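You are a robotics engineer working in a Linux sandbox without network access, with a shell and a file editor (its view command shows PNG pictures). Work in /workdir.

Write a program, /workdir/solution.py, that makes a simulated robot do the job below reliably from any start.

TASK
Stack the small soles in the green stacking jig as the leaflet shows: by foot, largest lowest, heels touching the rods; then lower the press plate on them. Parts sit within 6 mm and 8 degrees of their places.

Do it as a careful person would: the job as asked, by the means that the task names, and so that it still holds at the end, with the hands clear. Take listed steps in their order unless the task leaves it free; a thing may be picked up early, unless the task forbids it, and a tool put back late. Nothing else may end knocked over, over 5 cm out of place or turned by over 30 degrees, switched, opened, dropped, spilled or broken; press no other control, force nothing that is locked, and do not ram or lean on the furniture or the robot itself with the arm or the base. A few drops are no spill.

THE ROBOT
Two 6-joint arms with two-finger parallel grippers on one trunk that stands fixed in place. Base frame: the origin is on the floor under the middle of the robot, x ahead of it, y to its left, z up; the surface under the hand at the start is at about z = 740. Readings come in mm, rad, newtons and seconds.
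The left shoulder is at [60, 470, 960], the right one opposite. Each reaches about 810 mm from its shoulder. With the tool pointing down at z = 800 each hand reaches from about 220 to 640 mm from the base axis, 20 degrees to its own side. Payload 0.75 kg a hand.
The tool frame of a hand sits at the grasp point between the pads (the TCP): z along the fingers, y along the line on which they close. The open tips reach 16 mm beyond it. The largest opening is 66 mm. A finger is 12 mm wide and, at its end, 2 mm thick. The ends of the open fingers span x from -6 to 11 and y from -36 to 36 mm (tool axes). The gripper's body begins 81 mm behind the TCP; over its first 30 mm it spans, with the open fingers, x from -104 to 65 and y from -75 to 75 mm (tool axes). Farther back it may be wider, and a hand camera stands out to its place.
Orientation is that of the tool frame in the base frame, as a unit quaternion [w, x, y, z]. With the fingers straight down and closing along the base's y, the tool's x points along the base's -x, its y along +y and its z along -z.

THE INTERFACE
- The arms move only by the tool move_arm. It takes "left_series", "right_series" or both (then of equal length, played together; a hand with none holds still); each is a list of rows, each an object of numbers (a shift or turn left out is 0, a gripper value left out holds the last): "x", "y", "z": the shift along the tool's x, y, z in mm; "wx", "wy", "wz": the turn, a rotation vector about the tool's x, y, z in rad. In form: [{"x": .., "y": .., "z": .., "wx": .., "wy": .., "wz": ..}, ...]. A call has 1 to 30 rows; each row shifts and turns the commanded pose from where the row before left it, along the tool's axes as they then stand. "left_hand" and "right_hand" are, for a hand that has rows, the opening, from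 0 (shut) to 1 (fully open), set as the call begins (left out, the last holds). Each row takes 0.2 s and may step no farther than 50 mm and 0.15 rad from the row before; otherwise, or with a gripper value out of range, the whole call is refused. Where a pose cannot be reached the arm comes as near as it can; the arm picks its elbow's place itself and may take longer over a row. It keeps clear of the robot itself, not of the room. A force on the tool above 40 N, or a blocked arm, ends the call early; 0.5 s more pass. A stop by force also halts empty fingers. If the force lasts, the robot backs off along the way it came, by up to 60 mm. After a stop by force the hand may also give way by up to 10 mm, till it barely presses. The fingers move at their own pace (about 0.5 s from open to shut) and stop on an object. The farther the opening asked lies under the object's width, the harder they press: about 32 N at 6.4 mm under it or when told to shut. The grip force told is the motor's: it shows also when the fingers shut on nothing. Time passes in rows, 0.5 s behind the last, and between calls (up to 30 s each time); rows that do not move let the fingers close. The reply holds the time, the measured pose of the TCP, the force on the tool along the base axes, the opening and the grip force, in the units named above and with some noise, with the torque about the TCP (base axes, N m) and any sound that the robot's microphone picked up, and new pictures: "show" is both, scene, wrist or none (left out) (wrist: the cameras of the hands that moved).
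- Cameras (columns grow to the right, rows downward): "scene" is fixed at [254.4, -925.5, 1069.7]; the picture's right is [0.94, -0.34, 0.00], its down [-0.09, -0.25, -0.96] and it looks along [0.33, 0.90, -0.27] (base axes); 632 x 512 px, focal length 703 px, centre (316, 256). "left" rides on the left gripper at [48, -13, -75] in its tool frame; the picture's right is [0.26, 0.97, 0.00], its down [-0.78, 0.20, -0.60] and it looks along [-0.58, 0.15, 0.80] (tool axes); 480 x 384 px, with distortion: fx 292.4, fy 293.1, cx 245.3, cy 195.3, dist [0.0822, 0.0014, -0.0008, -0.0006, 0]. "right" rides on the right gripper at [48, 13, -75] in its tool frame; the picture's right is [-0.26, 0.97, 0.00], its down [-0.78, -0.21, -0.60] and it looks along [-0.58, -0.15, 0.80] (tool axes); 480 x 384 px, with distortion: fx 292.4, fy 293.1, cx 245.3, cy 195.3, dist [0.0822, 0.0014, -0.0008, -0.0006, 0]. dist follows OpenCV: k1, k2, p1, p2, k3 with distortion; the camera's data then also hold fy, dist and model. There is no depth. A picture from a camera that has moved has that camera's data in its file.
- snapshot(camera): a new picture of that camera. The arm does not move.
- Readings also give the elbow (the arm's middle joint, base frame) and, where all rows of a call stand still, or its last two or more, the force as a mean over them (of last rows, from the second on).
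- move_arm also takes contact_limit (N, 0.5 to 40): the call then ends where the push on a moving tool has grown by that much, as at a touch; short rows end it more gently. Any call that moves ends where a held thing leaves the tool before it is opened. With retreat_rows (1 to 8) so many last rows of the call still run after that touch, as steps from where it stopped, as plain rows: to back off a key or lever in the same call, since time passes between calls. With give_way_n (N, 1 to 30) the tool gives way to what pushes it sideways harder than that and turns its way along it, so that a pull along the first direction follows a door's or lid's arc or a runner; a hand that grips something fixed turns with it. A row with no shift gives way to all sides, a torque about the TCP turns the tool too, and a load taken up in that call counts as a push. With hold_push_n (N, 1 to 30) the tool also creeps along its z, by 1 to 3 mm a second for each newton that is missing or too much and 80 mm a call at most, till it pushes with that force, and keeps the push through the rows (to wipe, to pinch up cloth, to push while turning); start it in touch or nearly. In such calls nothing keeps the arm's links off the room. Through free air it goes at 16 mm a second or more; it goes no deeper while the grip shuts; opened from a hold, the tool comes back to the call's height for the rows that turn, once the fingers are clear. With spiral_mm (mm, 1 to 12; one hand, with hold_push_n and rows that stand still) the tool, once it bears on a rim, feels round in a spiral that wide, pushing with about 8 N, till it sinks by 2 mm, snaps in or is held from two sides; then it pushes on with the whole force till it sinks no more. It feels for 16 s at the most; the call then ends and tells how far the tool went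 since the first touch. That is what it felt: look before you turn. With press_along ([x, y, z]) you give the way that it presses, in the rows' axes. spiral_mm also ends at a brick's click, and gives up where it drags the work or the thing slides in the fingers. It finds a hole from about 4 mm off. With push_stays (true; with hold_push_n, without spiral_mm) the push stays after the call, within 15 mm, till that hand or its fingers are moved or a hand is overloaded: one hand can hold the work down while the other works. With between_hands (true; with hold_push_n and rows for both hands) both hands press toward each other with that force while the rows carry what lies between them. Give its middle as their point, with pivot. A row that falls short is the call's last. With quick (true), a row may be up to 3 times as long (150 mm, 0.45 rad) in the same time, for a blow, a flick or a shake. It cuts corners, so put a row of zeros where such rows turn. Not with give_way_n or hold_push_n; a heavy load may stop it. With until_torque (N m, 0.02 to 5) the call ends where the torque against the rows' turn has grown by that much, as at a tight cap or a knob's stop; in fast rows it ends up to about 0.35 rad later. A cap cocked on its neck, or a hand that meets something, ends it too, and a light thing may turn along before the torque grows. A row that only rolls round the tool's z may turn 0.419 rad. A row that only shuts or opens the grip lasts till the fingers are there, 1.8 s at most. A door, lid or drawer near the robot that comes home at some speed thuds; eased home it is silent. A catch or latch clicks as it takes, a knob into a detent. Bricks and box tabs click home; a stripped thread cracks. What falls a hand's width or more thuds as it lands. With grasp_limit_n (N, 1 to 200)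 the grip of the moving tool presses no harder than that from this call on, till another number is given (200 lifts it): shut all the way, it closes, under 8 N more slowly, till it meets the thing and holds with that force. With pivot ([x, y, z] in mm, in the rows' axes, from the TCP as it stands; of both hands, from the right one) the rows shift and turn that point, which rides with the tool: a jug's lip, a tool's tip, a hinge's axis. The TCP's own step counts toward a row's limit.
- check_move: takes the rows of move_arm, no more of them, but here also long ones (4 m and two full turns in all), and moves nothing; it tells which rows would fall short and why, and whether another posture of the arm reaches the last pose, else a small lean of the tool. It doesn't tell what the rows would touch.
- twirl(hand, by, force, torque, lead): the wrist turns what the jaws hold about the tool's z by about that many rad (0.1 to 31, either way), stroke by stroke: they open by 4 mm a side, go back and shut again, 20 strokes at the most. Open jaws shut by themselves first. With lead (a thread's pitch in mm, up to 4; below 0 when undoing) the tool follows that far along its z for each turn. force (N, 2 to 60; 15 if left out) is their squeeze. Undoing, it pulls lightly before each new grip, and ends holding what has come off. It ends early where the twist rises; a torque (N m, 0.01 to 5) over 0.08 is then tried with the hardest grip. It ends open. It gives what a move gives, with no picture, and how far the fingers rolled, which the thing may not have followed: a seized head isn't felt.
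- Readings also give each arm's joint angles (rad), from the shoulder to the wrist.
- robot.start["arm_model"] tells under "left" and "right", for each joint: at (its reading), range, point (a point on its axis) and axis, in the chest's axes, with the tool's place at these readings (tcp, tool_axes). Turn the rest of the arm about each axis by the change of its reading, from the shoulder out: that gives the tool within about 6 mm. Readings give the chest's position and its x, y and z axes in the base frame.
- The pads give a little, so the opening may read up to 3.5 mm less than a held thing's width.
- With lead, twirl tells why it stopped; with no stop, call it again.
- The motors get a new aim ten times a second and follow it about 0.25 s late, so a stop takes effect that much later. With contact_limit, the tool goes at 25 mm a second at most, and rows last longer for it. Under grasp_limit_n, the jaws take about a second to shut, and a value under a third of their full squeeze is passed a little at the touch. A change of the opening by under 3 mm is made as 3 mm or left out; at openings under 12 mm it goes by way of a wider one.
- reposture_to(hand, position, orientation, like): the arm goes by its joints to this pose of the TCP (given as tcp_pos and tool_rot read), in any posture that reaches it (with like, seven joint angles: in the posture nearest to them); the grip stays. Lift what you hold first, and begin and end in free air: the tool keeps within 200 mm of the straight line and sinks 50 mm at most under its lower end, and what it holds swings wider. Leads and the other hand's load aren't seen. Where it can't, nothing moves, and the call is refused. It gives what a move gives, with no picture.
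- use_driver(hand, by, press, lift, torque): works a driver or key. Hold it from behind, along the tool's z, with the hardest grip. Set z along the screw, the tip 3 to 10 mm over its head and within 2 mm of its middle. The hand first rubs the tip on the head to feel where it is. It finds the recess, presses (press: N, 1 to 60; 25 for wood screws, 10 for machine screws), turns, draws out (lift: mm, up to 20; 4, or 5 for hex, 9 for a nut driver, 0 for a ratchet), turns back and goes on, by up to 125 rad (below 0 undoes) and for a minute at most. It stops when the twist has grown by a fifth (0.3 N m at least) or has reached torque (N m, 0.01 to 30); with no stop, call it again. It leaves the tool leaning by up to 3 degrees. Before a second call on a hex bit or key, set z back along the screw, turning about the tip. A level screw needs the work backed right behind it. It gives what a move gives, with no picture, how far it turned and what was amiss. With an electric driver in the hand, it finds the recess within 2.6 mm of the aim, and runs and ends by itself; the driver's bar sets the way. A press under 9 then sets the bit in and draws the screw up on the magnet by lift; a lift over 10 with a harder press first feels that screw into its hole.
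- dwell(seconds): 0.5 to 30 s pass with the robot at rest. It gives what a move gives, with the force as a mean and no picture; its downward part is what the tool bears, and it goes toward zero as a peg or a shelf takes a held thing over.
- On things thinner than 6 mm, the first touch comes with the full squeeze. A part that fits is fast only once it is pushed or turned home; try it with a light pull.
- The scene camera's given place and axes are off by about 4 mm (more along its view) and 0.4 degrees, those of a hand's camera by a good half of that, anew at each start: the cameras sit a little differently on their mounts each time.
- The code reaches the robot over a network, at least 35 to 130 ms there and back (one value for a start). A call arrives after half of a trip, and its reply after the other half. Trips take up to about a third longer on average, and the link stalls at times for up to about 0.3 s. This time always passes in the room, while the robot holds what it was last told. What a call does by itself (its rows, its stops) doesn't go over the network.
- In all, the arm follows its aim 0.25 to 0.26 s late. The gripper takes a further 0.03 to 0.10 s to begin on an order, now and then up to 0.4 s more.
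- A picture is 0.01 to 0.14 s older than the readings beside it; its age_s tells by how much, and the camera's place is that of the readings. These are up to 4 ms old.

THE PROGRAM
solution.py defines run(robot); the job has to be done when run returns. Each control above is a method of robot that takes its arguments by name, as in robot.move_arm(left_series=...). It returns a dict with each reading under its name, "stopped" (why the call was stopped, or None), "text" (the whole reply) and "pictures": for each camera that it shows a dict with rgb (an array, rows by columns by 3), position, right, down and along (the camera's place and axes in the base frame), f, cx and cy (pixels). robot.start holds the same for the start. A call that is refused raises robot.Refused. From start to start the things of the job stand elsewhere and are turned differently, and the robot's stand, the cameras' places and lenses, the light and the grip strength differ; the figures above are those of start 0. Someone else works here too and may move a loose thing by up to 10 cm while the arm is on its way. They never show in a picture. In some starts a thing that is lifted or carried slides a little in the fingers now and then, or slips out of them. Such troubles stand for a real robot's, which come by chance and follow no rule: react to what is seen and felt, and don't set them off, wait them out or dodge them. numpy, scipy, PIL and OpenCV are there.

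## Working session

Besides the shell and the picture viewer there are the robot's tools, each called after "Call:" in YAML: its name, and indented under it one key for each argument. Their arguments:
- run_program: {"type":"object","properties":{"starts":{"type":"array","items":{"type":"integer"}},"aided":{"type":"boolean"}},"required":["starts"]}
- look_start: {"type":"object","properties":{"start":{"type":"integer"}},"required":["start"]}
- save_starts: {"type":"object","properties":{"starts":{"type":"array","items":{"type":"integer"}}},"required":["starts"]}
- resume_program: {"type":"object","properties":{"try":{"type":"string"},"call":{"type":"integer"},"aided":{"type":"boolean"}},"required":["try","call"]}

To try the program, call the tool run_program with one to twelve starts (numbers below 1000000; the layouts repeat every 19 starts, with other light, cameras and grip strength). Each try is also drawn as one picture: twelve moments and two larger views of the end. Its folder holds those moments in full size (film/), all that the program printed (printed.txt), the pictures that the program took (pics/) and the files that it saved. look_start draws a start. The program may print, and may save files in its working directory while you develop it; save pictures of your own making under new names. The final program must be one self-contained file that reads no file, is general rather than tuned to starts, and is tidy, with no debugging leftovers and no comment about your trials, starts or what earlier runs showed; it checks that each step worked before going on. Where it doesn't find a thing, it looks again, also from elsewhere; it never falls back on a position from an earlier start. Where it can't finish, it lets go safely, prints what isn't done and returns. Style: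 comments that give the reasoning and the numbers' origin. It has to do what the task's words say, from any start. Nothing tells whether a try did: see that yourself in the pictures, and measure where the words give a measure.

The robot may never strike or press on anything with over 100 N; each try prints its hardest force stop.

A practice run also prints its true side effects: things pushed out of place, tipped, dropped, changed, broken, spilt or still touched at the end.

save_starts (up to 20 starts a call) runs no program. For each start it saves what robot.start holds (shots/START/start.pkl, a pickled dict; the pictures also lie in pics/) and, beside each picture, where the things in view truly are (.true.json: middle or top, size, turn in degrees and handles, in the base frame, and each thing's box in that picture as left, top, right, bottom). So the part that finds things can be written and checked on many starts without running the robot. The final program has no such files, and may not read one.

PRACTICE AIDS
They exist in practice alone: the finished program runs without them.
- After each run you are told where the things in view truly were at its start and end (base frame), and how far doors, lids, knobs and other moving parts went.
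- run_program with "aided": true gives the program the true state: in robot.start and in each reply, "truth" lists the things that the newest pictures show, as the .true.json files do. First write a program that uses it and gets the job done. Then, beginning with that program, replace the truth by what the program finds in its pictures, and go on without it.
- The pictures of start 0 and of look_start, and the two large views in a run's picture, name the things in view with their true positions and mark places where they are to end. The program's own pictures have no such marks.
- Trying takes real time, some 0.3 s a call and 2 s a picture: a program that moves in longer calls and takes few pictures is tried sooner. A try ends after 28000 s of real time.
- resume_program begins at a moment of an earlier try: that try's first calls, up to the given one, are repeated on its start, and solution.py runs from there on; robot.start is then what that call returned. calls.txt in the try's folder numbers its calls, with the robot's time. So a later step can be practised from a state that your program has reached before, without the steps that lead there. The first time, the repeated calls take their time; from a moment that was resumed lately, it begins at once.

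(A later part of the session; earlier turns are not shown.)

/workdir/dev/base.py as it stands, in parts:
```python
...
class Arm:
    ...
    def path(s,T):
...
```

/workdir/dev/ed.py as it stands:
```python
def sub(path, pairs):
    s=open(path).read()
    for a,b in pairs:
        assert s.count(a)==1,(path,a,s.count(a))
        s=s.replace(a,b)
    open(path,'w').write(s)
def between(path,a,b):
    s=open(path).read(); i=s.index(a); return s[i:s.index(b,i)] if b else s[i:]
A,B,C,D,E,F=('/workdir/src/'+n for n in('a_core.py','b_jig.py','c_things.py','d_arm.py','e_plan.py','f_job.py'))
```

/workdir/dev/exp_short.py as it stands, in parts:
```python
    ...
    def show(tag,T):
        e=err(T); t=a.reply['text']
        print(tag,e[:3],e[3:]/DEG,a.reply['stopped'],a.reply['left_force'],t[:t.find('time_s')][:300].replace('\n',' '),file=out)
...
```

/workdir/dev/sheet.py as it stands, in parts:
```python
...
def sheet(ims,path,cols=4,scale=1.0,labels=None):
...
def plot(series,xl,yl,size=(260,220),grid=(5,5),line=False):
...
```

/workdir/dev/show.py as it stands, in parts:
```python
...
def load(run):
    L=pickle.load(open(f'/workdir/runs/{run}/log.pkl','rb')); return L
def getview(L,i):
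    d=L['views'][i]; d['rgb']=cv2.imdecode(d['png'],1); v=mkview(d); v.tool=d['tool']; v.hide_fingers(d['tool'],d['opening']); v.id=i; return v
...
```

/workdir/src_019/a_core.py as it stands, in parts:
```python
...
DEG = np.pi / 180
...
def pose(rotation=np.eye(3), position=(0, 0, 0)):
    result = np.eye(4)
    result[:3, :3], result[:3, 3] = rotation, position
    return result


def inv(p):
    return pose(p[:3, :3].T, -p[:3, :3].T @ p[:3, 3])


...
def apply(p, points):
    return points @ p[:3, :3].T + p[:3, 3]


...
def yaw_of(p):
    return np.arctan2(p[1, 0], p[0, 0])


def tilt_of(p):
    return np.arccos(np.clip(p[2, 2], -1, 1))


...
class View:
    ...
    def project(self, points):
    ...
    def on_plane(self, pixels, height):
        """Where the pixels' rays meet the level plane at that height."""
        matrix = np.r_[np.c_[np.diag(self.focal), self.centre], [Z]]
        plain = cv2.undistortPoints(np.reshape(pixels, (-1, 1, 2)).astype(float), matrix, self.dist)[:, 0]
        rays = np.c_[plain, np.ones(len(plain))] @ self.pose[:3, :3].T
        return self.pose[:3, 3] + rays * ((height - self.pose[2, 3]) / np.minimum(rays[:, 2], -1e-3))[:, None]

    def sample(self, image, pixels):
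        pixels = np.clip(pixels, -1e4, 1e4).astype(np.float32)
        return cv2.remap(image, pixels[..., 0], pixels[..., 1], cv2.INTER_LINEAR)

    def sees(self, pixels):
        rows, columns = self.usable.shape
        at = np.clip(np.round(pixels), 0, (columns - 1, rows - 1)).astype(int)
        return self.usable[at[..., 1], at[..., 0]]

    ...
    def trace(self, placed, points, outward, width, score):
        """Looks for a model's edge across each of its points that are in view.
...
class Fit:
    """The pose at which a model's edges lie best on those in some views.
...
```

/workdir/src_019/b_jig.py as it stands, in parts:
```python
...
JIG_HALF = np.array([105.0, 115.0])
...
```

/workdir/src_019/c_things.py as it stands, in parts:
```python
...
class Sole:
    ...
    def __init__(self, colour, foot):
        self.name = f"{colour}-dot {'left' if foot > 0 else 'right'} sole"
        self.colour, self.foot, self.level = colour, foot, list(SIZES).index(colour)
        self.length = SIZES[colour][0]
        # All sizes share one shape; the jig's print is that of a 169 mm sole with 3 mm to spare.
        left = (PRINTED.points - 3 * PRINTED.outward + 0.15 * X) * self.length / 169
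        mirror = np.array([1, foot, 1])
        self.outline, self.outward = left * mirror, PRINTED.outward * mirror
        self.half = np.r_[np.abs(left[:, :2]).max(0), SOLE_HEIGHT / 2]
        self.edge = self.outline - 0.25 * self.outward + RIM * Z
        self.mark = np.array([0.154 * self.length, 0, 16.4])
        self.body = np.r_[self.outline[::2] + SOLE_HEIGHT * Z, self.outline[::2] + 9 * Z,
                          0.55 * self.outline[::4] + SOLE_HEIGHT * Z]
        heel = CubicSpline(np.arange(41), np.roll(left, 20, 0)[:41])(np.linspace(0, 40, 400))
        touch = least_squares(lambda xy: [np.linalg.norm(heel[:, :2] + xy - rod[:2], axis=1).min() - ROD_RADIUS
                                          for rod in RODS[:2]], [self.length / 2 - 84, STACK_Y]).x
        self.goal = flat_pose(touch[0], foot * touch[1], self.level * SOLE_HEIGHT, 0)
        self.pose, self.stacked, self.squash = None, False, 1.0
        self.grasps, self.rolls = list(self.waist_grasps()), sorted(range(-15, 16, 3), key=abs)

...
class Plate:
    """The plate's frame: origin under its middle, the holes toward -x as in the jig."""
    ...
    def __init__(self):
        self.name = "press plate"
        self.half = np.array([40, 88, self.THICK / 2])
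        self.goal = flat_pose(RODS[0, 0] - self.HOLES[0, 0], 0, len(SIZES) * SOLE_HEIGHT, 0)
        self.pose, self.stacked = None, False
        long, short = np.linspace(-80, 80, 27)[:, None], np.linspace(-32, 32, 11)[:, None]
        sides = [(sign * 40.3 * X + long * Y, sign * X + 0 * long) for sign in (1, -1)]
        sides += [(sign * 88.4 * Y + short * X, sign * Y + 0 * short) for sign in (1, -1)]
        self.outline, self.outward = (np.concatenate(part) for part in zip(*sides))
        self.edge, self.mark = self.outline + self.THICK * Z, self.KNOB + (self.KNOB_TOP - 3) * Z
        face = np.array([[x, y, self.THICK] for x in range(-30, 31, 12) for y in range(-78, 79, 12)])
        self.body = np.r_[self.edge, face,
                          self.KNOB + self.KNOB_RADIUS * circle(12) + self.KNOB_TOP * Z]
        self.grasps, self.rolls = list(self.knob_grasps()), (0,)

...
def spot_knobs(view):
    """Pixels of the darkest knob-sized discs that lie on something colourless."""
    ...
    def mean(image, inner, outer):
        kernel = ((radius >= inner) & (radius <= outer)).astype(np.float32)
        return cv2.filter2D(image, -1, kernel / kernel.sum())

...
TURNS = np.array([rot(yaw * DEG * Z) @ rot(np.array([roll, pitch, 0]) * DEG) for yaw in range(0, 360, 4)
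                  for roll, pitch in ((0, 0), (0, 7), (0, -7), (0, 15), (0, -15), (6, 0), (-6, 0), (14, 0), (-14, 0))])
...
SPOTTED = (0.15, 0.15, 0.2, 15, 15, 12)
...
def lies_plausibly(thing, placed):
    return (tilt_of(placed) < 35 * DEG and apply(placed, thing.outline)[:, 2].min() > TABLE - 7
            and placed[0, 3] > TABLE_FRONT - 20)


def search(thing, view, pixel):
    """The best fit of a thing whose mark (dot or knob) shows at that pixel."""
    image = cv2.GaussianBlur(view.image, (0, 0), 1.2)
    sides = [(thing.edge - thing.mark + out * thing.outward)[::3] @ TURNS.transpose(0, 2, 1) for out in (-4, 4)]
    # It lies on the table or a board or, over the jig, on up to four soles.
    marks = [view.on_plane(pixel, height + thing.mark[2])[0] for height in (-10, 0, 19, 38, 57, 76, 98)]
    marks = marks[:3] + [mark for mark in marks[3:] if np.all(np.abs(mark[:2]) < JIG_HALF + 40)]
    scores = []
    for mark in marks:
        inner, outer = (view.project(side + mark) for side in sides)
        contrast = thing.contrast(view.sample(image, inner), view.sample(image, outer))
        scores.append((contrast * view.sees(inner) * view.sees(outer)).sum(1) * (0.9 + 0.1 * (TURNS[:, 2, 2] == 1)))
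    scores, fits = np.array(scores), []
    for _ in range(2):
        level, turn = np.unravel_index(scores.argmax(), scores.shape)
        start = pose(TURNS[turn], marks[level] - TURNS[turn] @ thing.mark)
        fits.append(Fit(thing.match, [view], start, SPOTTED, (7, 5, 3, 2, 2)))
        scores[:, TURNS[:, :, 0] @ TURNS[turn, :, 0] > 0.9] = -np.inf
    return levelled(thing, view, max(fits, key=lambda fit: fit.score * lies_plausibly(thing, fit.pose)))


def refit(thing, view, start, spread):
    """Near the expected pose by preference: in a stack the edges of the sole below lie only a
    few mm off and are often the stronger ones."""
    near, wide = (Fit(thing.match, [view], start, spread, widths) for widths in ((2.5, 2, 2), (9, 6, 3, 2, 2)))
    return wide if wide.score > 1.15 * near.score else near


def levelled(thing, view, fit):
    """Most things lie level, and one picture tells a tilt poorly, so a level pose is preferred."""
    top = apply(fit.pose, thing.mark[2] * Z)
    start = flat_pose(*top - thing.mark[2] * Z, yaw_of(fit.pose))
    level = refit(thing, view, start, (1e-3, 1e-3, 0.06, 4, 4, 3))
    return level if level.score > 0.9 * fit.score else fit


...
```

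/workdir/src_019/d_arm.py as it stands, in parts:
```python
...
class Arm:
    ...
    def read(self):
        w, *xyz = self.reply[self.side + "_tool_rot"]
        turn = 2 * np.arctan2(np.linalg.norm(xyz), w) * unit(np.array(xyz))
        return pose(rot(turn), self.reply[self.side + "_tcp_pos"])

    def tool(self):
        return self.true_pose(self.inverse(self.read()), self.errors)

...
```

View /workdir/v/a.png

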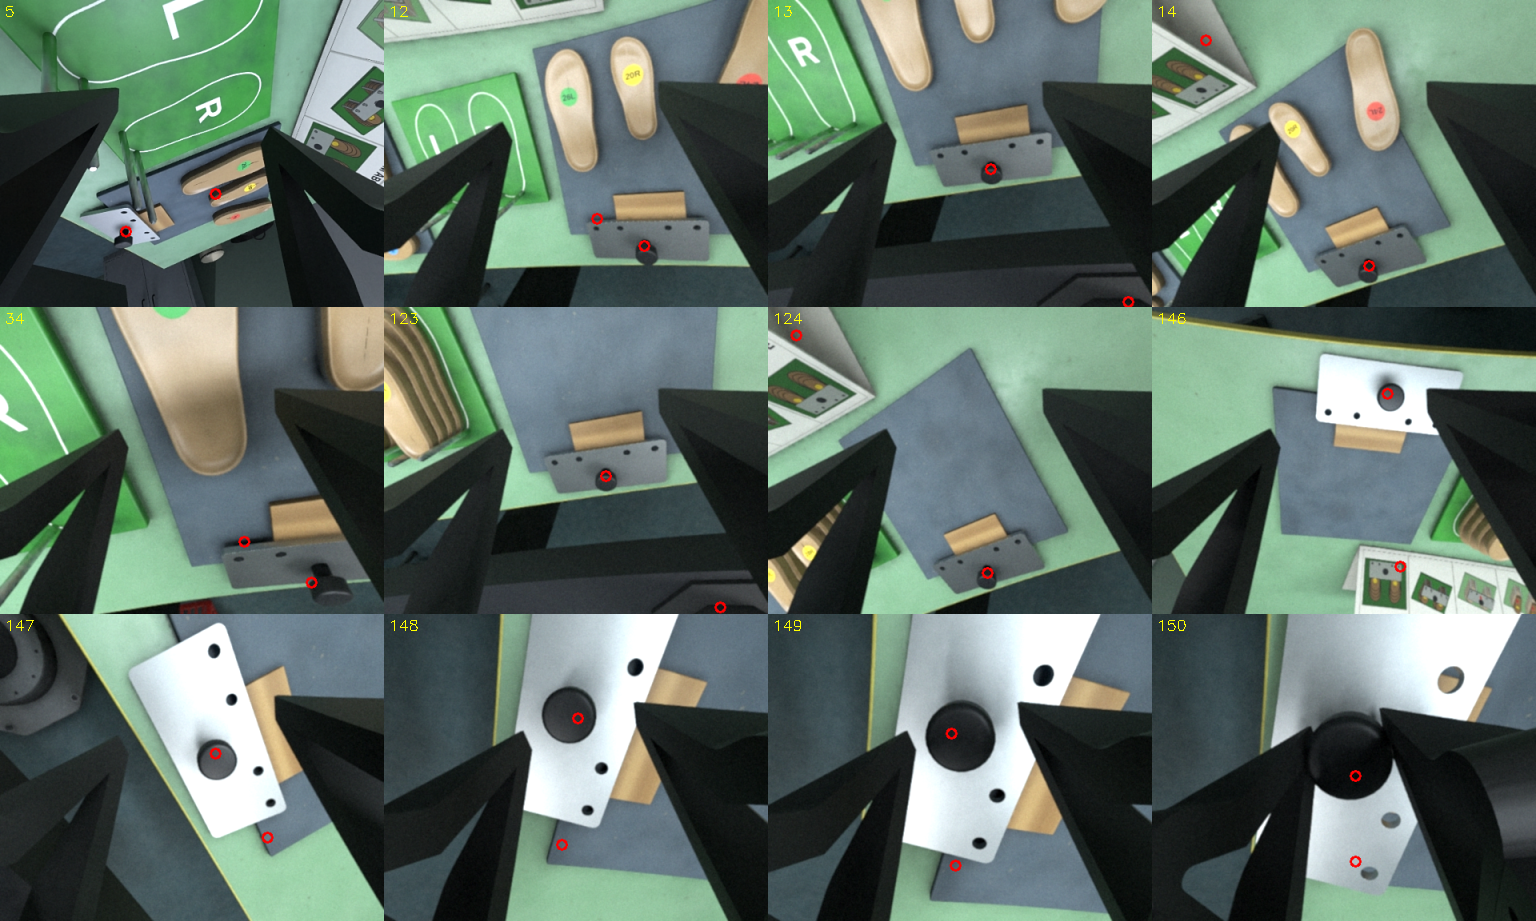

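```bash
cd /workdir && cat > dev/bench_plate.py <<'E'
# detection of the plate in all logged views that show it, before it is picked
exec(open('/workdir/dev/show.py').read().split("if __name__")[0])
import time,os
if not os.path.exists('/tmp/plateviews.pkl'):
    S=[]
    for r in sorted(glob.glob('/workdir/runs/01[79]_*')+glob.glob('/workdir/runs/02*_*')):
        run=r.split('/')[-1]
        try: L=load(run)
        except Exception: continue
        e=[e for e in L['log'] if e['k']=='fit' and e['name']=='press plate' and e['who'] in('track','level')]
        if not e: continue
        e0=[x for x in e if x['view']==e[0]['view']][-1]; P=e0['pose']; pl=Plate()
        for i in range(12,e0['view']+1):
            v=getview(L,i); w=apply(P,pl.edge); k=apply(P,pl.mark)
            seen=v.sees(v.project(w)).mean()*((k-v.pose[:3,3])@v.pose[:3,2]>0)*v.sees(v.project(k))
            if v.tool[2,3]>120 and L['views'][i]['opening']>60: S.append((run,i,{k:L['views'][i][k] for k in L['views'][i] if k not in('truth','rgb')},P,seen))
    pickle.dump(S,open('/tmp/plateviews.pkl','wb'))
S=pickle.load(open('/tmp/plateviews.pkl','rb'))
pl=Plate(); t0=time.time(); res=[]
neg=[s for s in S if s[4]==0][::int(sys.argv[1]) if len(sys.argv)>1 else 10**6]
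for run,i,d,P,seen in [s for s in S if s[4]>.3]+neg:
    v=getview(dict(views={i:d}),i); out=[]
    for px in spot_knobs(v):
        f=search(pl,v,px); D=inv(P)@f.pose; good=np.linalg.norm(D[:3,3])<12 and abs(yaw_of(D))<.1
        ok=f.share>.8 and f.count>90 and lies_plausibly(pl,f.pose)
        if f.share>.55 or good: out.append('%s%s n%d s%.2f'%('G' if good else 'x','!' if ok else '',f.count,f.share))
    if seen or out: print(run[4:],i,'seen%.2f'%seen,'tilt%.0f'%(tilt_of(P)/DEG),out)
    if seen>.3: res.append((seen,any(o.startswith('G!') for o in out),any(o.startswith('G') for o in out)))
R=np.array(res); print('full views',(R[:,0]>.85).sum(),'accepted',R[R[:,0]>.85,1].sum(),'all',len(R),'accepted',R[:,1].sum(),'good',R[:,2].sum(),'neg',len(neg),time.time()-t0)
E
python3 dev/bench_plate.py > /tmp/bp0.txt; grep -v "G!" /tmp/bp0.txt
```

```text
start0 13 seen0.55 tilt0 []
start10 13 seen0.78 tilt5 ['x n67 s0.56']
start10 15 seen0.58 tilt5 ['G n90 s1.00']
start11 12 seen0.58 tilt5 ['G n75 s0.89']
start11 15 seen0.79 tilt5 []
start11 63 seen0.66 tilt5 []
start11 82 seen0.74 tilt5 ['G n64 s0.50']
start3 13 seen0.53 tilt0 ['G n83 s0.87']
start3 15 seen0.76 tilt0 ['x n74 s0.62']
start3 120 seen1.00 tilt0 []
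start21 13 seen0.92 tilt5 []
start21 15 seen1.00 tilt5 []
start23 12 seen0.83 tilt12 []
start23 13 seen0.89 tilt12 ['G n88 s0.63']
start23 14 seen1.00 tilt12 ['G n74 s0.50']
start23 122 seen0.82 tilt12 ['G n78 s0.64']
start23 123 seen0.91 tilt12 []
start23 124 seen1.00 tilt12 ['G n75 s0.51']
start24 12 seen0.55 tilt5 ['G n79 s0.96']
start24 14 seen0.57 tilt5 ['G n87 s1.00']
start24 15 seen1.00 tilt5 []
start24 81 seen0.87 tilt5 []
start28 12 seen0.54 tilt5 ['G n69 s0.81']
start32 13 seen0.49 tilt5 []
start32 15 seen0.71 tilt5 ['G n73 s0.65']
start32 29 seen0.55 tilt5 []
start34 12 seen0.55 tilt0 ['G n84 s0.98']
start34 13 seen0.72 tilt0 []
full views 26 accepted 17.0 all 57 accepted 29.0 good 42.0 neg 1 8.133721351623535
```

```bash
cd /workdir && cat > /tmp/e.py <<'E'
exec(open('/workdir/dev/ed.py').read())
old=between(C,'def search(','def refit(')
new='''def search(thing, view, pixel):
    """The best fit of a thing whose mark (dot or knob) shows at that pixel."""
    image = cv2.GaussianBlur(view.image, (0, 0), 1.2)
    placements, scores = [], []
    for aim in thing.aims:
        sides = [(thing.edge - aim + out * thing.outward)[::3] @ TURNS.transpose(0, 2, 1) for out in (-4, 4)]
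        # It lies on the table or a board or, over the jig, on up to four soles.
        for height in (-10, 0, 19, 38, 57, 76, 98):
            at = view.on_plane(pixel, height + aim[2])[0]
            if height < 20 or np.all(np.abs(at[:2]) < JIG_HALF + 40):
                inner, outer = (view.project(side + at) for side in sides)
                contrast = thing.contrast(view.sample(image, inner), view.sample(image, outer))
                scores.append((contrast * view.sees(inner) * view.sees(outer)).sum(1))
                placements.append((aim, at))
    scores, fits = np.array(scores) * (0.9 + 0.1 * (TURNS[:, 2, 2] == 1)), []
    for _ in range(thing.guesses):
        which, turn = np.unravel_index(scores.argmax(), scores.shape)
        aim, at = placements[which]
        fits.append(Fit(thing.match, [view], pose(TURNS[turn], at - TURNS[turn] @ aim), SPOTTED, (7, 5, 3, 2, 2)))
        same = [np.array_equal(aim, other) for other, _ in placements]
        scores[np.ix_(same, TURNS[:, :, 0] @ TURNS[turn, :, 0] > 0.9)] = -np.inf
    return levelled(thing, view, max(fits, key=lambda fit: fit.score * lies_plausibly(thing, fit.pose)))


'''
sub(C,[(old,new),
("        self.mark = np.array([0.154 * self.length, 0, 16.4])\n","        self.mark = np.array([0.154 * self.length, 0, 16.4])\n        self.aims, self.guesses = [self.mark], 2\n"),
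("        face = np.array([[x, y, self.THICK]","        self.aims, self.guesses = [self.KNOB + z * Z for z in (30, 21, 12)], 6\n        face = np.array([[x, y, self.THICK]")])
E
python3 /tmp/e.py; python3 dev/bench_plate.py > /tmp/bp1.txt; grep -v "G!" /tmp/bp1.txt
```

```text
start0 13 seen0.55 tilt0 []
start10 13 seen0.78 tilt5 []
start10 15 seen0.58 tilt5 ['G n90 s1.00']
start11 12 seen0.58 tilt5 ['G n75 s0.89']
start11 15 seen0.79 tilt5 ['G n91 s0.72']
start11 82 seen0.74 tilt5 ['G n78 s0.60']
start3 13 seen0.53 tilt0 ['G n83 s0.87']
start23 12 seen0.83 tilt12 ['G n76 s0.60']
start23 14 seen1.00 tilt12 []
start23 122 seen0.82 tilt12 ['G n83 s0.67']
start23 124 seen1.00 tilt12 []
start24 12 seen0.55 tilt5 ['G n78 s0.95']
start24 14 seen0.57 tilt5 ['G n87 s1.00']
start28 12 seen0.54 tilt5 ['G n77 s0.96']
start32 13 seen0.49 tilt5 ['G n74 s0.94']
start32 29 seen0.55 tilt5 ['G n82 s1.00']
start34 12 seen0.55 tilt0 ['G n84 s0.98']
full views 26 accepted 24.0 all 57 accepted 40.0 good 53.0 neg 1 14.284822940826416
```

```bash
cd /workdir && ls runs/019_start23 runs/019_start23/pics | head -20; cat > dev/final.py <<'E'
# last known truth of every part in aided runs, relative to its goal
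import pickle,glob,sys,numpy as np
G={'green':-1.3,'red':-8.8,'blue':-16.6,'yellow':-24.9}
for r in [r for a in sys.argv[1:] for r in sorted(glob.glob(f'/workdir/runs/{a}*'))]:
    L=pickle.load(open(r+'/log.pkl','rb')); T={}
    for v in L['views']: T.update(v['truth'])
    j=T['stacking jig']; out=[]
    for n,t in T.items():
        c=np.array(t['centre'][:2])-j['centre'][:2]; yaw=(t.get('yaw',0)-j['yaw']+180)%360-180
        if 'sole' in n and '-dot' in n: out.append('%s%s(%.0f,%.0f,%.0f)'%(n[0],n.split()[1][0].upper(),c[0]-G[n.split('-')[0]],c[1]-53.5*(1 if 'left' in n else -1),yaw))
        if n=='press plate': out.append('P(%.0f,%.0f,%.0f z%.0f)'%(c[0]+54.8,c[1],yaw,t['centre'][2]))
    print(r.split('/')[-1],' '.join(sorted(out)))
E
python3 dev/final.py 017 019; python3 dev/sum.py 019
```

```text
runs/019_start23:
calls.txt
film
film.png
log.pkl
pics
printed.txt
solution.py
trace.txt

runs/019_start23/pics:
000_left.json
000_left.png
000_right.json
000_right.png
000_scene.json
000_scene.png
004_left.json
004_left.png
006_left.json
017_start0 P(-0,0,0 z847) bL(1,-2,-2) bR(2,2,2) gL(0,-2,-2) gR(0,0,0) rL(-0,0,0) rR(1,0,1) yL(-1,-0,0) yR(-1,0,1)
017_start10 P(-1,1,0 z847) bL(1,-0,0) bR(-0,-2,-1) gL(-1,-0,-1) gR(0,-2,-1) rL(-0,0,1) rR(1,-2,-1) yL(-1,-0,-1) yR(-1,-0,0)
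017_start11 P(-1,1,0 z847) bL(-0,-0,-1) bR(-0,2,2) gL(0,0,0) gR(-1,0,1) rL(2,-2,-1) rR(-0,2,2) yL(-1,-0,-1) yR(-0,0,1)
017_start3 P(-1,0,0 z847) bL(1,-0,-1) bR(2,-2,-3) gL(-1,0,0) gR(1,2,1) rL(1,-2,-1) rR(2,2,0) yL(-1,-0,-1) yR(-1,0,1)
019_start21 P(-0,1,0 z847) bL(-0,0,0) bR(1,0,1) gL(-1,-2,-1) gR(2,2,2) rL(1,-2,-1) rR(3,0,1) yL(-0,-0,0) yR(-0,0,1)
019_start23 P(1,1,0 z847) bL(-0,-0,-1) bR(1,0,1) gL(0,0,0) gR(1,0,1) rL(1,-0,-1) rR(2,0,1) yL(1,-2,-3) yR(-1,0,0)
019_start24 P(-0,0,0 z847) bL(1,-2,-2) bR(1,0,1) gL(0,-0,-1) gR(0,4,3) rL(-0,0,0) rR(1,0,1) yL(-0,-0,-1) yR(-1,2,2)
019_start25 P(-0,1,0 z847) bL(1,-0,-1) bR(1,2,2) gL(0,-0,0) gR(0,2,2) rL(2,-2,-2) rR(-0,-2,0) yL(-0,0,0) yR(-1,2,3)
019_start28 P(-1,1,0 z847) bL(-0,-0,-1) bR(-0,0,1) gL(0,-2,0) gR(-1,2,2) rL(-0,-0,-1) rR(-0,-0,0) yL(-1,-0,-1) yR(-1,2,2)
019_start32 P(1,1,0 z847) bL(1,0,0) bR(-0,0,0) gL(-1,-0,0) gR(1,2,1) rL(-0,-0,-1) rR(1,0,1) yL(-0,0,0) yR(-0,2,2)
019_start34 P(-0,1,0 z847) bL(1,0,0) bR(-0,0,1) gL(-1,0,0) gR(2,0,0) rL(-0,-2,-2) rR(3,0,1) yL(-1,0,0) yR(-1,0,1)
019_start36 P(-0,0,0 z847) bL(-0,-0,-1) bR(-0,0,1) gL(0,-0,-1) gR(1,0,1) rL(1,-0,-1) rR(2,2,2) yL(-1,-0,-1) yR(-1,2,2)
019_start21 gL:r> gL:lr-3 =(-1,-1,-1°) gR:l> gR:r [125 the green-dot right sole is no longer where it was] gR:r {140 slide 1 -1 4 -0 -1 1 s0.73} =(-1,1,2°) rL:r> rL:lr-3 =(-1,-2,-1°) rR:l> rR:r =(-1,1,1°) bL:l =(-1,0,0°) bR:l> bR:r =(-1,1,1°) yL:l =(-1,-0,-0°) yR:r =(-2,0,0°) pP:r =(-0,1,-0°)
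019_start23 [73 the right arm finds no place to look from] gL:rr3 =(-1,0,-0°) gR:l> gR:r =(-1,0,0°) rL:rr4 =(-1,-0,-1°) rR:l> rR:r =(-1,0,1°) bL:l> bL:rr3 =(-1,-1,-2°) bR:l> bR:r bR:r =(-1,-0,0°) yL:l [341 the yellow-dot left sole is no longer where it was] yL:lr-9 =(-0,-3,-3°) yR:r =(-2,-0,0°) [448 the right arm finds no place to look from] [454 the press plate is not to be found] pP:r =(-0,0,0°)
019_start24 gL:r> gL:l {85 slide 6 -0 -2 -1 -0 4 s1.00} [85 the green-dot left sole cannot be put there as it is held] gL:lr-3 =(-1,-1,-1°) gR:l> gR:rr9 =(-1,3,2°) rL:r> rL:l rL:l =(-1,-0,-0°) rR:l> rR:r [287 the red-dot right sole cannot be put there as it is held] [297 the right arm stopped: stopped in row 4 (right hand): the held thing left the tool; the co] =(-0,3,2°) =(-1,1,-0°) rR:r rR:r [363 the red-dot right sole cannot be put there as it is held] =(-0,3,2°) =(-0,0,-0°) rR:rr6 rR:rr4 =(-0,-0,0°) bL:lr-3 =(-1,-1,-1°) bR:l> bR:rr6 bR:rr6 =(-1,1,0°) yL:l =(-1,-1,-1°) yR:rr3 =(-2,1,2°) pP:r =(-0,-0,0°)
019_start25 gL:r> gL:l =(-1,-0,-0°) gR:l> gR:rr9 =(-0,2,1°) rL:r> rL:l =(-1,-2,-2°) rR:l> [196 the red-dot right sole is no longer where it was] rR:l> rR:rr9 rR:r {257 slide -3 -0 -6 0 -1 2 s1.00}r3 =(-1,-1,-0°) bL:l bL:lr-3 =(-1,-1,-1°) bR:l> bR:rr12 =(-0,2,2°) yL:l =(-2,-0,-0°) yR:rr9 =(-2,2,3°) pP:r =(0,1,0°)
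019_start28 gL:r> gL:l =(-0,-1,-0°) gR:l =(-1,1,2°) rL:r> rL:l =(-1,-1,-1°) rR:lr-3 =(-1,-1,0°) bL:l =(-1,-1,-1°) bR:lr-3 =(-1,-0,1°) yL:l =(-2,-0,-0°) yR:rr9 =(-1,1,2°) pP:r =(-1,1,0°)
019_start32 gL:r> gL:l [99 the green-dot left sole is no longer where it was] gL:l gL:l =(-1,-0,-0°) gR:l> gR:rr3 =(-1,1,0°) rL:r> rL:l =(-1,-1,-1°) rR:l> rR:r =(-1,1,1°) bL:l =(-1,0,0°) bR:l> bR:rr3 =(-1,0,0°) yL:l =(-2,0,-0°) yR:r =(-1,1,2°) pP:r =(1,1,0°)
019_start34 gL:r> gL:l =(-1,1,1°) gR:lr-3 =(-1,-0,0°) rL:r> rL:l rL:l =(-1,-2,-2°) rR:lr-3 =(-1,0,1°) bL:l bL:l =(-0,-0,-0°) bR:lr-6 =(-1,-0,1°) yL:l =(-2,0,0°) yR:r {332 slide 5 0 -2 1 0 3 s0.98} =(-2,1,1°) pP:r =(-1,2,0°)
019_start36 gL:r> gL:l gL:l =(-1,-1,-1°) gR:lr-12 =(-1,0,1°) rL:r> rL:l rL:l =(-1,-1,-0°) rR:lr-13 rR:r =(-1,2,1°) bL:l [270 the blue-dot left sole is no longer where it was] bL:l =(-1,-1,-1°) bR:l> bR:r bR:r =(-1,1,1°) yL:l yL:l =(-2,-1,-1°) yR:r =(-2,1,2°) pP:r =(0,1,-0°)
```

```bash
cd /workdir && cat > /tmp/a.py <<'E'
import pickle,sys,numpy as np
for run,name in(('019_start21','red-dot right sole'),('019_start34','red-dot right sole'),('017_start3','blue-dot right sole'),('019_start24','green-dot right sole')):
    L=pickle.load(open(f'/workdir/runs/{run}/log.pkl','rb')); last=None; j=None
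    for i,v in enumerate(L['views']):
        j=v['truth'].get('stacking jig',j); t=v['truth'].get(name)
        if t and j:
            c=(tuple(np.round(np.array(t['centre'])-[*j['centre'][:2],754],1)),t['yaw'])
            if c!=last and abs(c[0][1])<70 and c[0][0]>-40: print(run,name,i,v['n'],c,t.get('size'),j['centre'])
            last=c
E
python3 /tmp/a.py | sed 's/np.float64//g'; grep -n "CHECK" runs/019_start21/trace.txt
```

```text
019_start21 red-dot right sole 67 235 (((17.0), (-53.0), (54.0)), -89.0) [59.0, 155.0, 19.0] [490.0, -30.0, 796.0]
019_start21 red-dot right sole 68 238 (((-11.0), (-53.0), (37.0)), -90.0) [59.0, 155.0, 19.0] [490.0, -30.0, 796.0]
019_start21 red-dot right sole 69 243 (((-9.0), (-53.0), (28.0)), -89.0) [59.0, 155.0, 19.0] [490.0, -30.0, 796.0]
019_start21 red-dot right sole 88 313 (((-7.0), (-53.0), (28.0)), -89.0) [59.0, 155.0, 19.0] [490.0, -30.0, 796.0]
019_start21 red-dot right sole 95 339 (((-6.0), (-53.0), (28.0)), -89.0) [59.0, 155.0, 19.0] [490.0, -30.0, 796.0]
019_start34 red-dot right sole 61 202 (((21.0), (-55.0), (57.0)), -90.0) [59.0, 155.0, 19.0] [440.0, 20.0, 796.0]
019_start34 red-dot right sole 62 209 (((-9.0), (-54.0), (42.0)), -89.0) [59.0, 155.0, 19.0] [440.0, 20.0, 796.0]
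019_start34 red-dot right sole 63 212 (((-12.0), (-52.0), (39.0)), -90.0) [59.0, 155.0, 19.0] [440.0, 20.0, 796.0]
019_start34 red-dot right sole 64 217 (((-9.0), (-53.0), (28.0)), -89.0) [59.0, 155.0, 19.0] [440.0, 20.0, 796.0]
019_start34 red-dot right sole 84 289 (((-7.0), (-53.0), (28.0)), -89.0) [59.0, 155.0, 19.0] [440.0, 20.0, 796.0]
019_start34 red-dot right sole 91 315 (((-6.0), (-53.0), (28.0)), -89.0) [59.0, 155.0, 19.0] [440.0, 20.0, 796.0]
017_start3 blue-dot right sole 97 378 (((11.0), (-56.0), (77.0)), -89.0) [54.0, 142.0, 19.0] [540.0, 20.0, 796.0]
017_start3 blue-dot right sole 98 385 (((-20.0), (-55.0), (58.0)), -90.0) [54.0, 142.0, 19.0] [540.0, 20.0, 796.0]
017_start3 blue-dot right sole 99 391 (((-17.0), (-51.0), (47.0)), -87.0) [54.0, 142.0, 19.0] [540.0, 20.0, 796.0]
017_start3 blue-dot right sole 102 404 (((-14.0), (-50.0), (95.0)), -91.0) [54.0, 142.0, 19.0] [540.0, 20.0, 796.0]
017_start3 blue-dot right sole 103 406 (((12.0), (-56.0), (83.0)), -90.0) [54.0, 142.0, 19.0] [540.0, 20.0, 796.0]
017_start3 blue-dot right sole 104 411 (((-20.0), (-55.0), (56.0)), -90.0) [54.0, 142.0, 19.0] [540.0, 20.0, 796.0]
017_start3 blue-dot right sole 105 417 (((-17.0), (-56.0), (47.0)), -93.0) [54.0, 142.0, 19.0] [540.0, 20.0, 796.0]
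017_start3 blue-dot right sole 128 487 (((-16.0), (-56.0), (47.0)), -93.0) [54.0, 142.0, 19.0] [540.0, 20.0, 796.0]
017_start3 blue-dot right sole 136 518 (((-15.0), (-56.0), (47.0)), -93.0) [54.0, 142.0, 19.0] [540.0, 20.0, 796.0]
019_start24 green-dot right sole 48 160 (((25.0), (-50.0), (43.0)), -89.0) [64.0, 169.0, 19.0] [540.0, 20.0, 796.0]
019_start24 green-dot right sole 49 165 (((-4.0), (-52.0), (19.0)), -90.0) [64.0, 169.0, 19.0] [540.0, 20.0, 796.0]
019_start24 green-dot right sole 50 170 (((-2.0), (-51.0), (9.0)), -87.0) [64.0, 169.0, 19.0] [540.0, 20.0, 796.0]
019_start24 green-dot right sole 107 412 (((-2.0), (-50.0), (9.0)), -87.0) [64.0, 169.0, 19.0] [540.0, 20.0, 796.0]
019_start24 green-dot right sole 110 425 (((-1.0), (-49.0), (9.0)), -87.0) [64.0, 169.0, 19.0] [540.0, 20.0, 796.0]
019_start24 green-dot right sole 114 437 (((-1.0), (-50.0), (9.0)), -87.0) [64.0, 169.0, 19.0] [540.0, 20.0, 796.0]
019_start24 green-dot right sole 137 525 (((-1.0), (-49.0), (9.0)), -87.0) [64.0, 169.0, 19.0] [540.0, 20.0, 796.0]
104: 95   186 CHECK green-dot left sole ok (-1.4 -1.2 -0.9 y-1.3 r-0.0 p-0.0) jig (0.2 0.4 0.0 y-0.0 r0.0 p-0.0)
166:151   281 CHECK green-dot right sole ok (-1.3 1.4 -1.1 y1.6 r0.0 p-0.0) jig (0.4 -0.0 0.0 y0.0 r0.0 p-0.0)
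212:198   369 CHECK red-dot left sole ok (-1.0 -1.5 -1.4 y-1.1 r-0.0 p-0.0) jig (0.3 0.4 0.0 y-0.0 r0.0 p-0.0)
258:243   454 CHECK red-dot right sole ok (-1.3 0.9 -1.7 y1.0 r0.0 p-0.0) jig (0.3 -0.0 0.0 y0.0 r0.0 p-0.0)
285:269   501 CHECK blue-dot left sole ok (-1.2 0.0 -1.4 y0.2 r-0.0 p-0.0) jig (0.3 0.2 0.0 y-0.0 r0.0 p-0.0)
329:313   582 CHECK blue-dot right sole ok (-1.1 0.7 -2.0 y0.9 r0.0 p-0.0) jig (0.4 0.1 0.0 y0.0 r0.0 p-0.0)
356:339   630 CHECK yellow-dot left sole ok (-1.4 -0.4 -1.0 y-0.5 r-0.0 p-0.0) jig (-0.0 0.2 0.0 y-0.0 r0.0 p-0.0)
383:365   680 CHECK yellow-dot right sole ok (-2.0 0.2 -2.2 y0.3 r0.0 p-0.0) jig (0.1 0.2 0.0 y0.0 r0.0 p-0.0)
410:393   730 CHECK press plate ok (-0.3 0.8 -1.7 y-0.3 r0.0 p-0.0) jig (0.1 0.2 0.0 y0.0 r0.0 p-0.0)
```

```bash
cd /workdir && python3 dev/rolls.py 017 019; cat dev/plantest.py; cat dev/exp_plate.py
```

```text
-20 -10.5 7 letgo [ -2.8  -2.6   5.8   0.  -12.5  -0.2] final [-0.9 -1.6 -0.7] sd [0.6 1.5 1.1] max [2.  4.8 2.7]
-10.5 -4.5 8 letgo [-3.1 -1.7  3.2  0.1 -8.2 -0.1] final [-0.9 -1.9 -1.8] sd [0.6 1.8 2. ] max [1.9 5.8 6. ]
-4.5 -2 13 letgo [-3.  -0.8  2.2 -0.1 -3.  -0.1] final [-1.  -0.4 -0.3] sd [0.4 0.7 0.9] max [1.5 1.8 1.5]
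-2 2 62 letgo [-2.5 -0.2  1.1 -0.  -0.  -0.2] final [-1.2 -0.4 -0.2] sd [0.8 1.8 1.9] max [2.7 8.2 8.4]
2 4.5 10 letgo [-2.3  0.4  1.7 -0.2  3.1 -0.1] final [-1.1 -0.1 -0.1] sd [0.5 1.2 1.4] max [2.  3.  3.1]
4.5 20 13 letgo [-2.5  2.2  3.3  0.   7.9 -0.2] final [-0.7  2.6  2.7] sd [1.  2.1 2.6] max [ 2.   8.6 10.5]
foot 1 40 [-2.3 -0.6  1.2 -0.  -0.1 -0.3] [-1.1 -1.1 -1.1] [0.9 1.8 1.7]
foot -1 22 [-2.8  0.4  0.9 -0.   0.1 -0.2] [-1.3  0.9  1.3] [0.5 1.  1.1]
exec(open('/workdir/dev/common.py').read())
import json,time
class R: pass
def layout(n):
    T={}
    for f in sorted(glob.glob(f'/workdir/shots/{n}/pics/*.true.json')):
        for t in json.load(open(f))['things']: T[t['name']]=t
    r=R(); r.start=pickle.load(open(f'/workdir/shots/{n}/start.pkl','rb'))
    j=np.array(T['stacking jig']['centre'][:2]+[754.]); arms=[Arm(r,s) for s in('left','right')]
    for a in arms: a.base=pose(position=-j)
    things=[Sole(c,f) for c in SIZES for f in(1,-1)]+[Plate()]
    for t in things:
        c=np.array(T[t.name]['centre'])-j; t.pose=flat_pose(c[0],c[1],c[2]-(17 if t is things[-1] else 9.5),(T[t.name]['yaw']+90)*DEG)
    return j,arms,things
def desc(t,g):
    z=g.tool[:3,2]; tip=g.tool[:3,3]+16*z
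    if isinstance(t,Plate): return 'az%d l%d'%(np.arctan2(g.tool[1,0],g.tool[0,0])/DEG,np.arccos(-z[2])/DEG+.5)
    return '%s x%d l%d'%('F' if g.tool[0,0]>0 else 'U',tip[0],round(np.arctan2(z[0],-z[2])/DEG))
if __name__=='__main__':
  for n in map(int,sys.argv[1:]):
    j,arms,things=layout(n); t0=time.time(); out=[]
    for t in things:
        obs=np.concatenate([JIG_BODY,LEAFLET]+[apply(o.pose,o.body) for o in things if o is not t]); s=(t.name[0]+t.name.split()[1][0].upper())+':'
        for leg in range(4):
            try: arm,g,roll,spot=plan(t,arms,obs,[],False)
            except Trouble as e: s+=' FAIL'; t.pose=t.goal; break
            c,r=rate(arm,t,[g],spot,obs); c0,_=rate(arm,t,[g],t.pose,obs,True)
            s+=' %s[%s%s%s c%d,%d]'%(arm.side[0],desc(t,g),' pr%d'%round(roll/DEG) if roll else '',' r%d'%round(r[0]/DEG) if r[0] else '',c0[0],c[0]); t.pose=spot
            if spot is t.goal: break
            s+='(%d,%d,%d)'%(*spot[:2,3],yaw_of(spot)/DEG)
        out.append(s)
    print(n,j[:2],'%.0fs'%(time.time()-t0)); print('  '+' | '.join(out))


def EXPERIMENT(robot):
    job = _restore(robot, RUN, CALL); arm = job.out[0]; spot = job.plate.goal; rise = ROD_TOP - spot[2, 3]
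    def state(): return inv(spot) @ arm.tool() @ job.held
    def holes():
        e = apply(state(), Plate.HOLES) - Plate.HOLES
        return '(%.1f %.1f|%.1f %.1f z%.1f)' % (*e[0, :2], *e[3, :2], e[:, 2].mean() - rise)
    for k in range(4):
        target = job.aim(arm, spot); s = 'steps '
        arm.move(shifted(target, (rise + 30) * Z), pace=10)
        for h in (22, 16, 11, 7, 3):
            arm.move(shifted(target, (rise + h) * Z), pace=4); s += holes()
        for h in (-4, -11, -18, -24):
            arm.move(shifted(target, (rise + h) * Z), pace=4, learn=False); s += holes()
        job.regard(arm); print(s, _p(state()), arm.reply[arm.side + '_force'])
        arm.move(shifted(target, (rise + 20) * Z), pace=5, learn=False)
    for off in ((0, 0), (2.5, -1.5), (-2.5, 1.5), (0, 3.5)):
        target = job.aim(arm, spot); s = 'spiral '
        arm.move(shifted(target, (rise + 30) * Z), pace=10)
        for h in (20, 11, 4):
            arm.move(shifted(target, (*off, rise + h)), pace=4)
        s += holes()
        arm.play([arm.command] * 3, hold_push_n=8, spiral_mm=5, press_along=(-arm.tool()[2, :3]).tolist())
        text = arm.reply['text']; arm.restart()
        job.regard(arm); print(s, holes(), _p(state()), arm.reply[arm.side + '_force'], 't', arm.reply['time_s'])
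        with open('texts.txt', 'a') as f: print(text, file=f)
        for h in (10, 20): arm.move(shifted(target, (rise + h) * Z), pace=5, leeway=99)
```

```bash
cd /workdir && cat > dev/bad.py <<'E'
import sys,re,glob,numpy as np
nums=lambda s:[float(x) for x in re.findall(r'-?\d+\.\d',s)]
G={'green':-1.3,'red':-8.8,'blue':-16.6,'yellow':-24.9}
lim=float(sys.argv[1])
for run in [r for a in sys.argv[2:] for r in sorted(glob.glob(f'/workdir/runs/{a}*'))]:
    let=None; lines=open(run+'/trace.txt').read().splitlines(); plan=''
    for k,l in enumerate(lines):
        w=l.split()
        if w[2]=='LETGO': let=(nums(l.split('(')[1]),w[3],w[4],w[0],k,plan) if 'goal' in l and 'sole' in l else None
        if let and w[2]=='fit' and w[3] in('track','level') and w[4]==let[1] and w[5]==let[2]: p=nums(l.split('(')[1])
        if let and w[2] in('PLAN','CHECK'):
            foot=1 if let[2]=='left' else -1; g=G[let[1].split('-')[0]]; dy=p[1]-53.5*foot
            if abs(dy)>lim:
                mv=lambda s:re.search(r'miss (\[.*?\]) (\[.*?\]) F (\[.*?\])',s).groups()
                m1=mv(lines[let[4]-1]); m2=mv(next(x for x in lines[let[4]:] if ' mv ' in x))
                print(run[-11:],let[3],let[1][0]+let[2][0].upper(),let[5],'let',let[0],'F',m1[2],'-> %.1f %.1f %.1f'%(p[0]-g,dy,p[3]),'up',m2[0])
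            let=None
        if w[2]=='PLAN': plan=' '.join(w[6:10])
E
python3 dev/bad.py 2.3 017 019
```

```text
/017_start0 184 rL left F x-26 lean7/0 let [-4.1, -2.4, 2.8, 0.4, -9.0, -0.1] F [2.4, -2.0, 2.9] -> -1.2 -5.8 -6.0 up [-0.5 -1.9 -1.4]
/017_start0 366 yL left F x-21 lean7/0 let [-0.5, -3.2, 4.5, 0.0, -9.3, -0.3] F [-6.8, 7.4, 0.0] -> 0.1 -2.9 -2.8 up [-1.7  1.   0.3]
/017_start3 204 gR right F x-28 lean7/0 let [-0.6, 3.8, 4.7, 0.1, 6.2, -0.4] F [-4.7, -4.0, 0.4] -> 0.4 2.8 1.2 up [1.8 1.7 3.3]
/017_start3 386 bR right F x-23 lean5/0 let [-2.0, 4.0, 3.7, 0.0, 6.4, -0.7] F [-1.6, -3.1, 0.1] -> -1.1 2.6 3.5 up [-0.8 -1.1 -3.3]
/017_start3 412 bR right F x-23 lean5/0 let [-3.0, 0.0, -1.2, 0.2, 3.2, 0.1] F [7.4, 8.1, -2.1] -> -0.9 -3.0 -3.1 up [-0.5 -1.   0.7]
019_start23 309 bR right F x-23 lean0/0 let [-3.1, 0.4, 0.6, 0.2, -0.1, -0.2] F [0.8, 1.3, 2.0] -> -1.2 2.9 3.7 up [-0.7 -0.9 -0.2]
019_start23 368 yL left F x-21 lean10/0 let [-1.8, -2.1, 7.4, 0.2, -9.2, -0.4] F [-1.6, 4.5, -0.7] -> -0.1 -2.8 -2.8 up [ 0.9 -2.4  3.3]
019_start24 214 rL left F x-26 lean5/0 let [0.5, -3.2, 7.5, 0.0, -0.7, -0.9] F [1.2, -1.3, 0.6] -> 2.3 -4.4 -0.9 up [ 2.8 -2.1  4.9]
019_start24 408 rR right F x-26 lean5/0 let [-3.7, 1.3, 2.7, 0.3, 6.0, -0.2] F [-7.4, -5.7, 1.2] -> -1.8 8.6 10.5 up [1.2 2.4 3.9]
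019_start24 507 bR right F x-23 lean5/0 let [-2.7, 3.3, 2.7, 0.0, 6.4, -0.4] F [0.0, 0.4, 0.6] -> -1.3 3.7 5.1 up [-2.1 -2.  -2. ]
019_start25 137 gR right F x-28 lean7/0 let [-2.4, 2.0, 3.9, 0.1, 9.1, -0.3] F [-0.7, 0.5, 1.0] -> -0.4 2.5 1.3 up [2.2 0.5 3.1]
019_start25 243 rR right F x-26 lean7/0 let [-0.9, 3.3, 5.8, -0.2, 9.1, -0.6] F [-3.6, -3.7, -0.8] -> 1.7 4.9 1.9 up [-2.1 -1.3 -1.7]
019_start25 290 bL left F x-23 lean2/0 let [-2.8, -1.0, 1.8, 0.0, -0.0, -0.3] F [-3.7, 4.3, 0.2] -> -1.0 -3.0 -3.9 up [ 0.3 -2.1  3.5]
019_start32 125 gL left F x-28 lean2/0 let [-3.9, -0.8, 1.3, -0.6, 0.0, -0.3] F [-0.1, -0.6, 4.1] -> -1.7 -8.2 -8.4 up [0.1 0.  0.7]
019_start34 162 rL left F x-26 lean0/0 let [-5.0, 0.1, -0.3, -0.3, 0.3, 0.3] F [-1.5, 1.6, 0.2] -> -1.7 -4.7 -4.9 up [ 1.  -1.2  0.1]
019_start34 183 rL left F x-26 lean2/0 let [-3.4, -2.4, 1.2, -0.3, 0.1, -0.2] F [0.2, -0.9, 1.4] -> -1.6 -2.4 -2.5 up [-0.9 -1.5  1.1]
019_start34 235 bL left F x-23 lean-10/0 let [-3.9, -0.4, 0.7, -0.0, 0.1, -0.3] F [5.4, -4.2, -1.7] -> -0.9 -3.5 -4.0 up [0.  0.3 3.3]
019_start36 88 gL left F x-28 lean0/0 let [1.1, -3.2, 4.3, 0.2, -0.5, -0.6] F [-4.7, 3.8, 1.2] -> 1.1 -3.6 -0.3 up [1.5 0.2 2.1]
019_start36 180 rL left F x-26 lean0/0 let [-0.2, -2.1, 3.3, 0.1, -0.7, -0.3] F [-1.3, 2.3, 1.4] -> 0.2 -3.0 -0.5 up [ 1.6 -1.6  1.7]
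019_start36 236 rR left F x-26 lean7/0 let [-1.1, -5.7, 8.3, 0.0, -12.7, -0.7] F [-1.5, 1.0, 0.6] -> -0.4 -4.8 -2.7 up [-0.2 -0.5  2.4]
019_start36 357 bR right F x-23 lean2/0 let [-2.8, -0.1, 0.7, 0.1, 0.1, -0.1] F [-3.7, -4.7, 0.4] -> -1.4 4.0 5.1 up [-1.   0.2 -0.4]
019_start36 407 yL left F x-21 lean0/0 let [-0.4, -2.8, 2.4, 0.1, -0.4, -0.7] F [-3.9, 4.3, 0.3] -> 0.2 -2.9 -2.7 up [ 1.7 -0.3  1. ]
```

```bash
cd /workdir && cat > /tmp/a.py <<'E'
import sys; sys.argv=['',"017","019"]
src=open('/workdir/dev/rolls.py').read().split("np.set_print")[0]; exec(src)
sys.path.insert(0,'/workdir/dev'); from sheet import *
np.set_printoptions(precision=2,suppress=True,linewidth=170)
U=R[abs(R[:,6])<4.5]; f=-U[:,0]
inw=U[:,10]*f
ser=lambda x,y:[(x[U[:,1]==l],y[U[:,1]==l]) for l in range(4)]
ims=[plot(ser(U[:,2],inw),(-6,2),(-4,10),(380,300),(1,1)),plot(ser(U[:,3]*f,inw),(-4,4),(-4,10),(380,300),(1,1)),plot(ser(U[:,4],inw),(-3,8),(-4,10),(380,300),(1,1)),plot(ser(U[:,2],U[:,8]),(-6,2),(-4,4),(380,300),(1,1))]
V=R[abs(R[:,6])>=2]
ims+=[plot([(V[V[:,0]==s,6],V[V[:,0]==s,10]) for s in(1,-1)],(-15,15),(-8,11),(380,300),(3,1)),plot([(V[V[:,0]==s,6],V[V[:,0]==s,3]) for s in(1,-1)],(-15,15),(-8,8),(380,300),(3,1))]
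sheet(ims,'/workdir/v/a.png',cols=3,labels=['inward yaw vs x','vs inward y','vs z','final x vs x','yaw vs roll','lety vs roll'])
A=np.c_[np.ones(len(U)),U[:,2],U[:,3]*f,U[:,4],U[:,5]*f,U[:,6]*f]; c=np.linalg.lstsq(A,inw,rcond=None)[0]; print(c,(inw-A@c).std(),inw.std())
E
python3 /tmp/a.py
```

```text
[-0.29 -0.44  0.56  0.01  1.31 -0.21] 1.1969608190471657 1.4156925750769578
```

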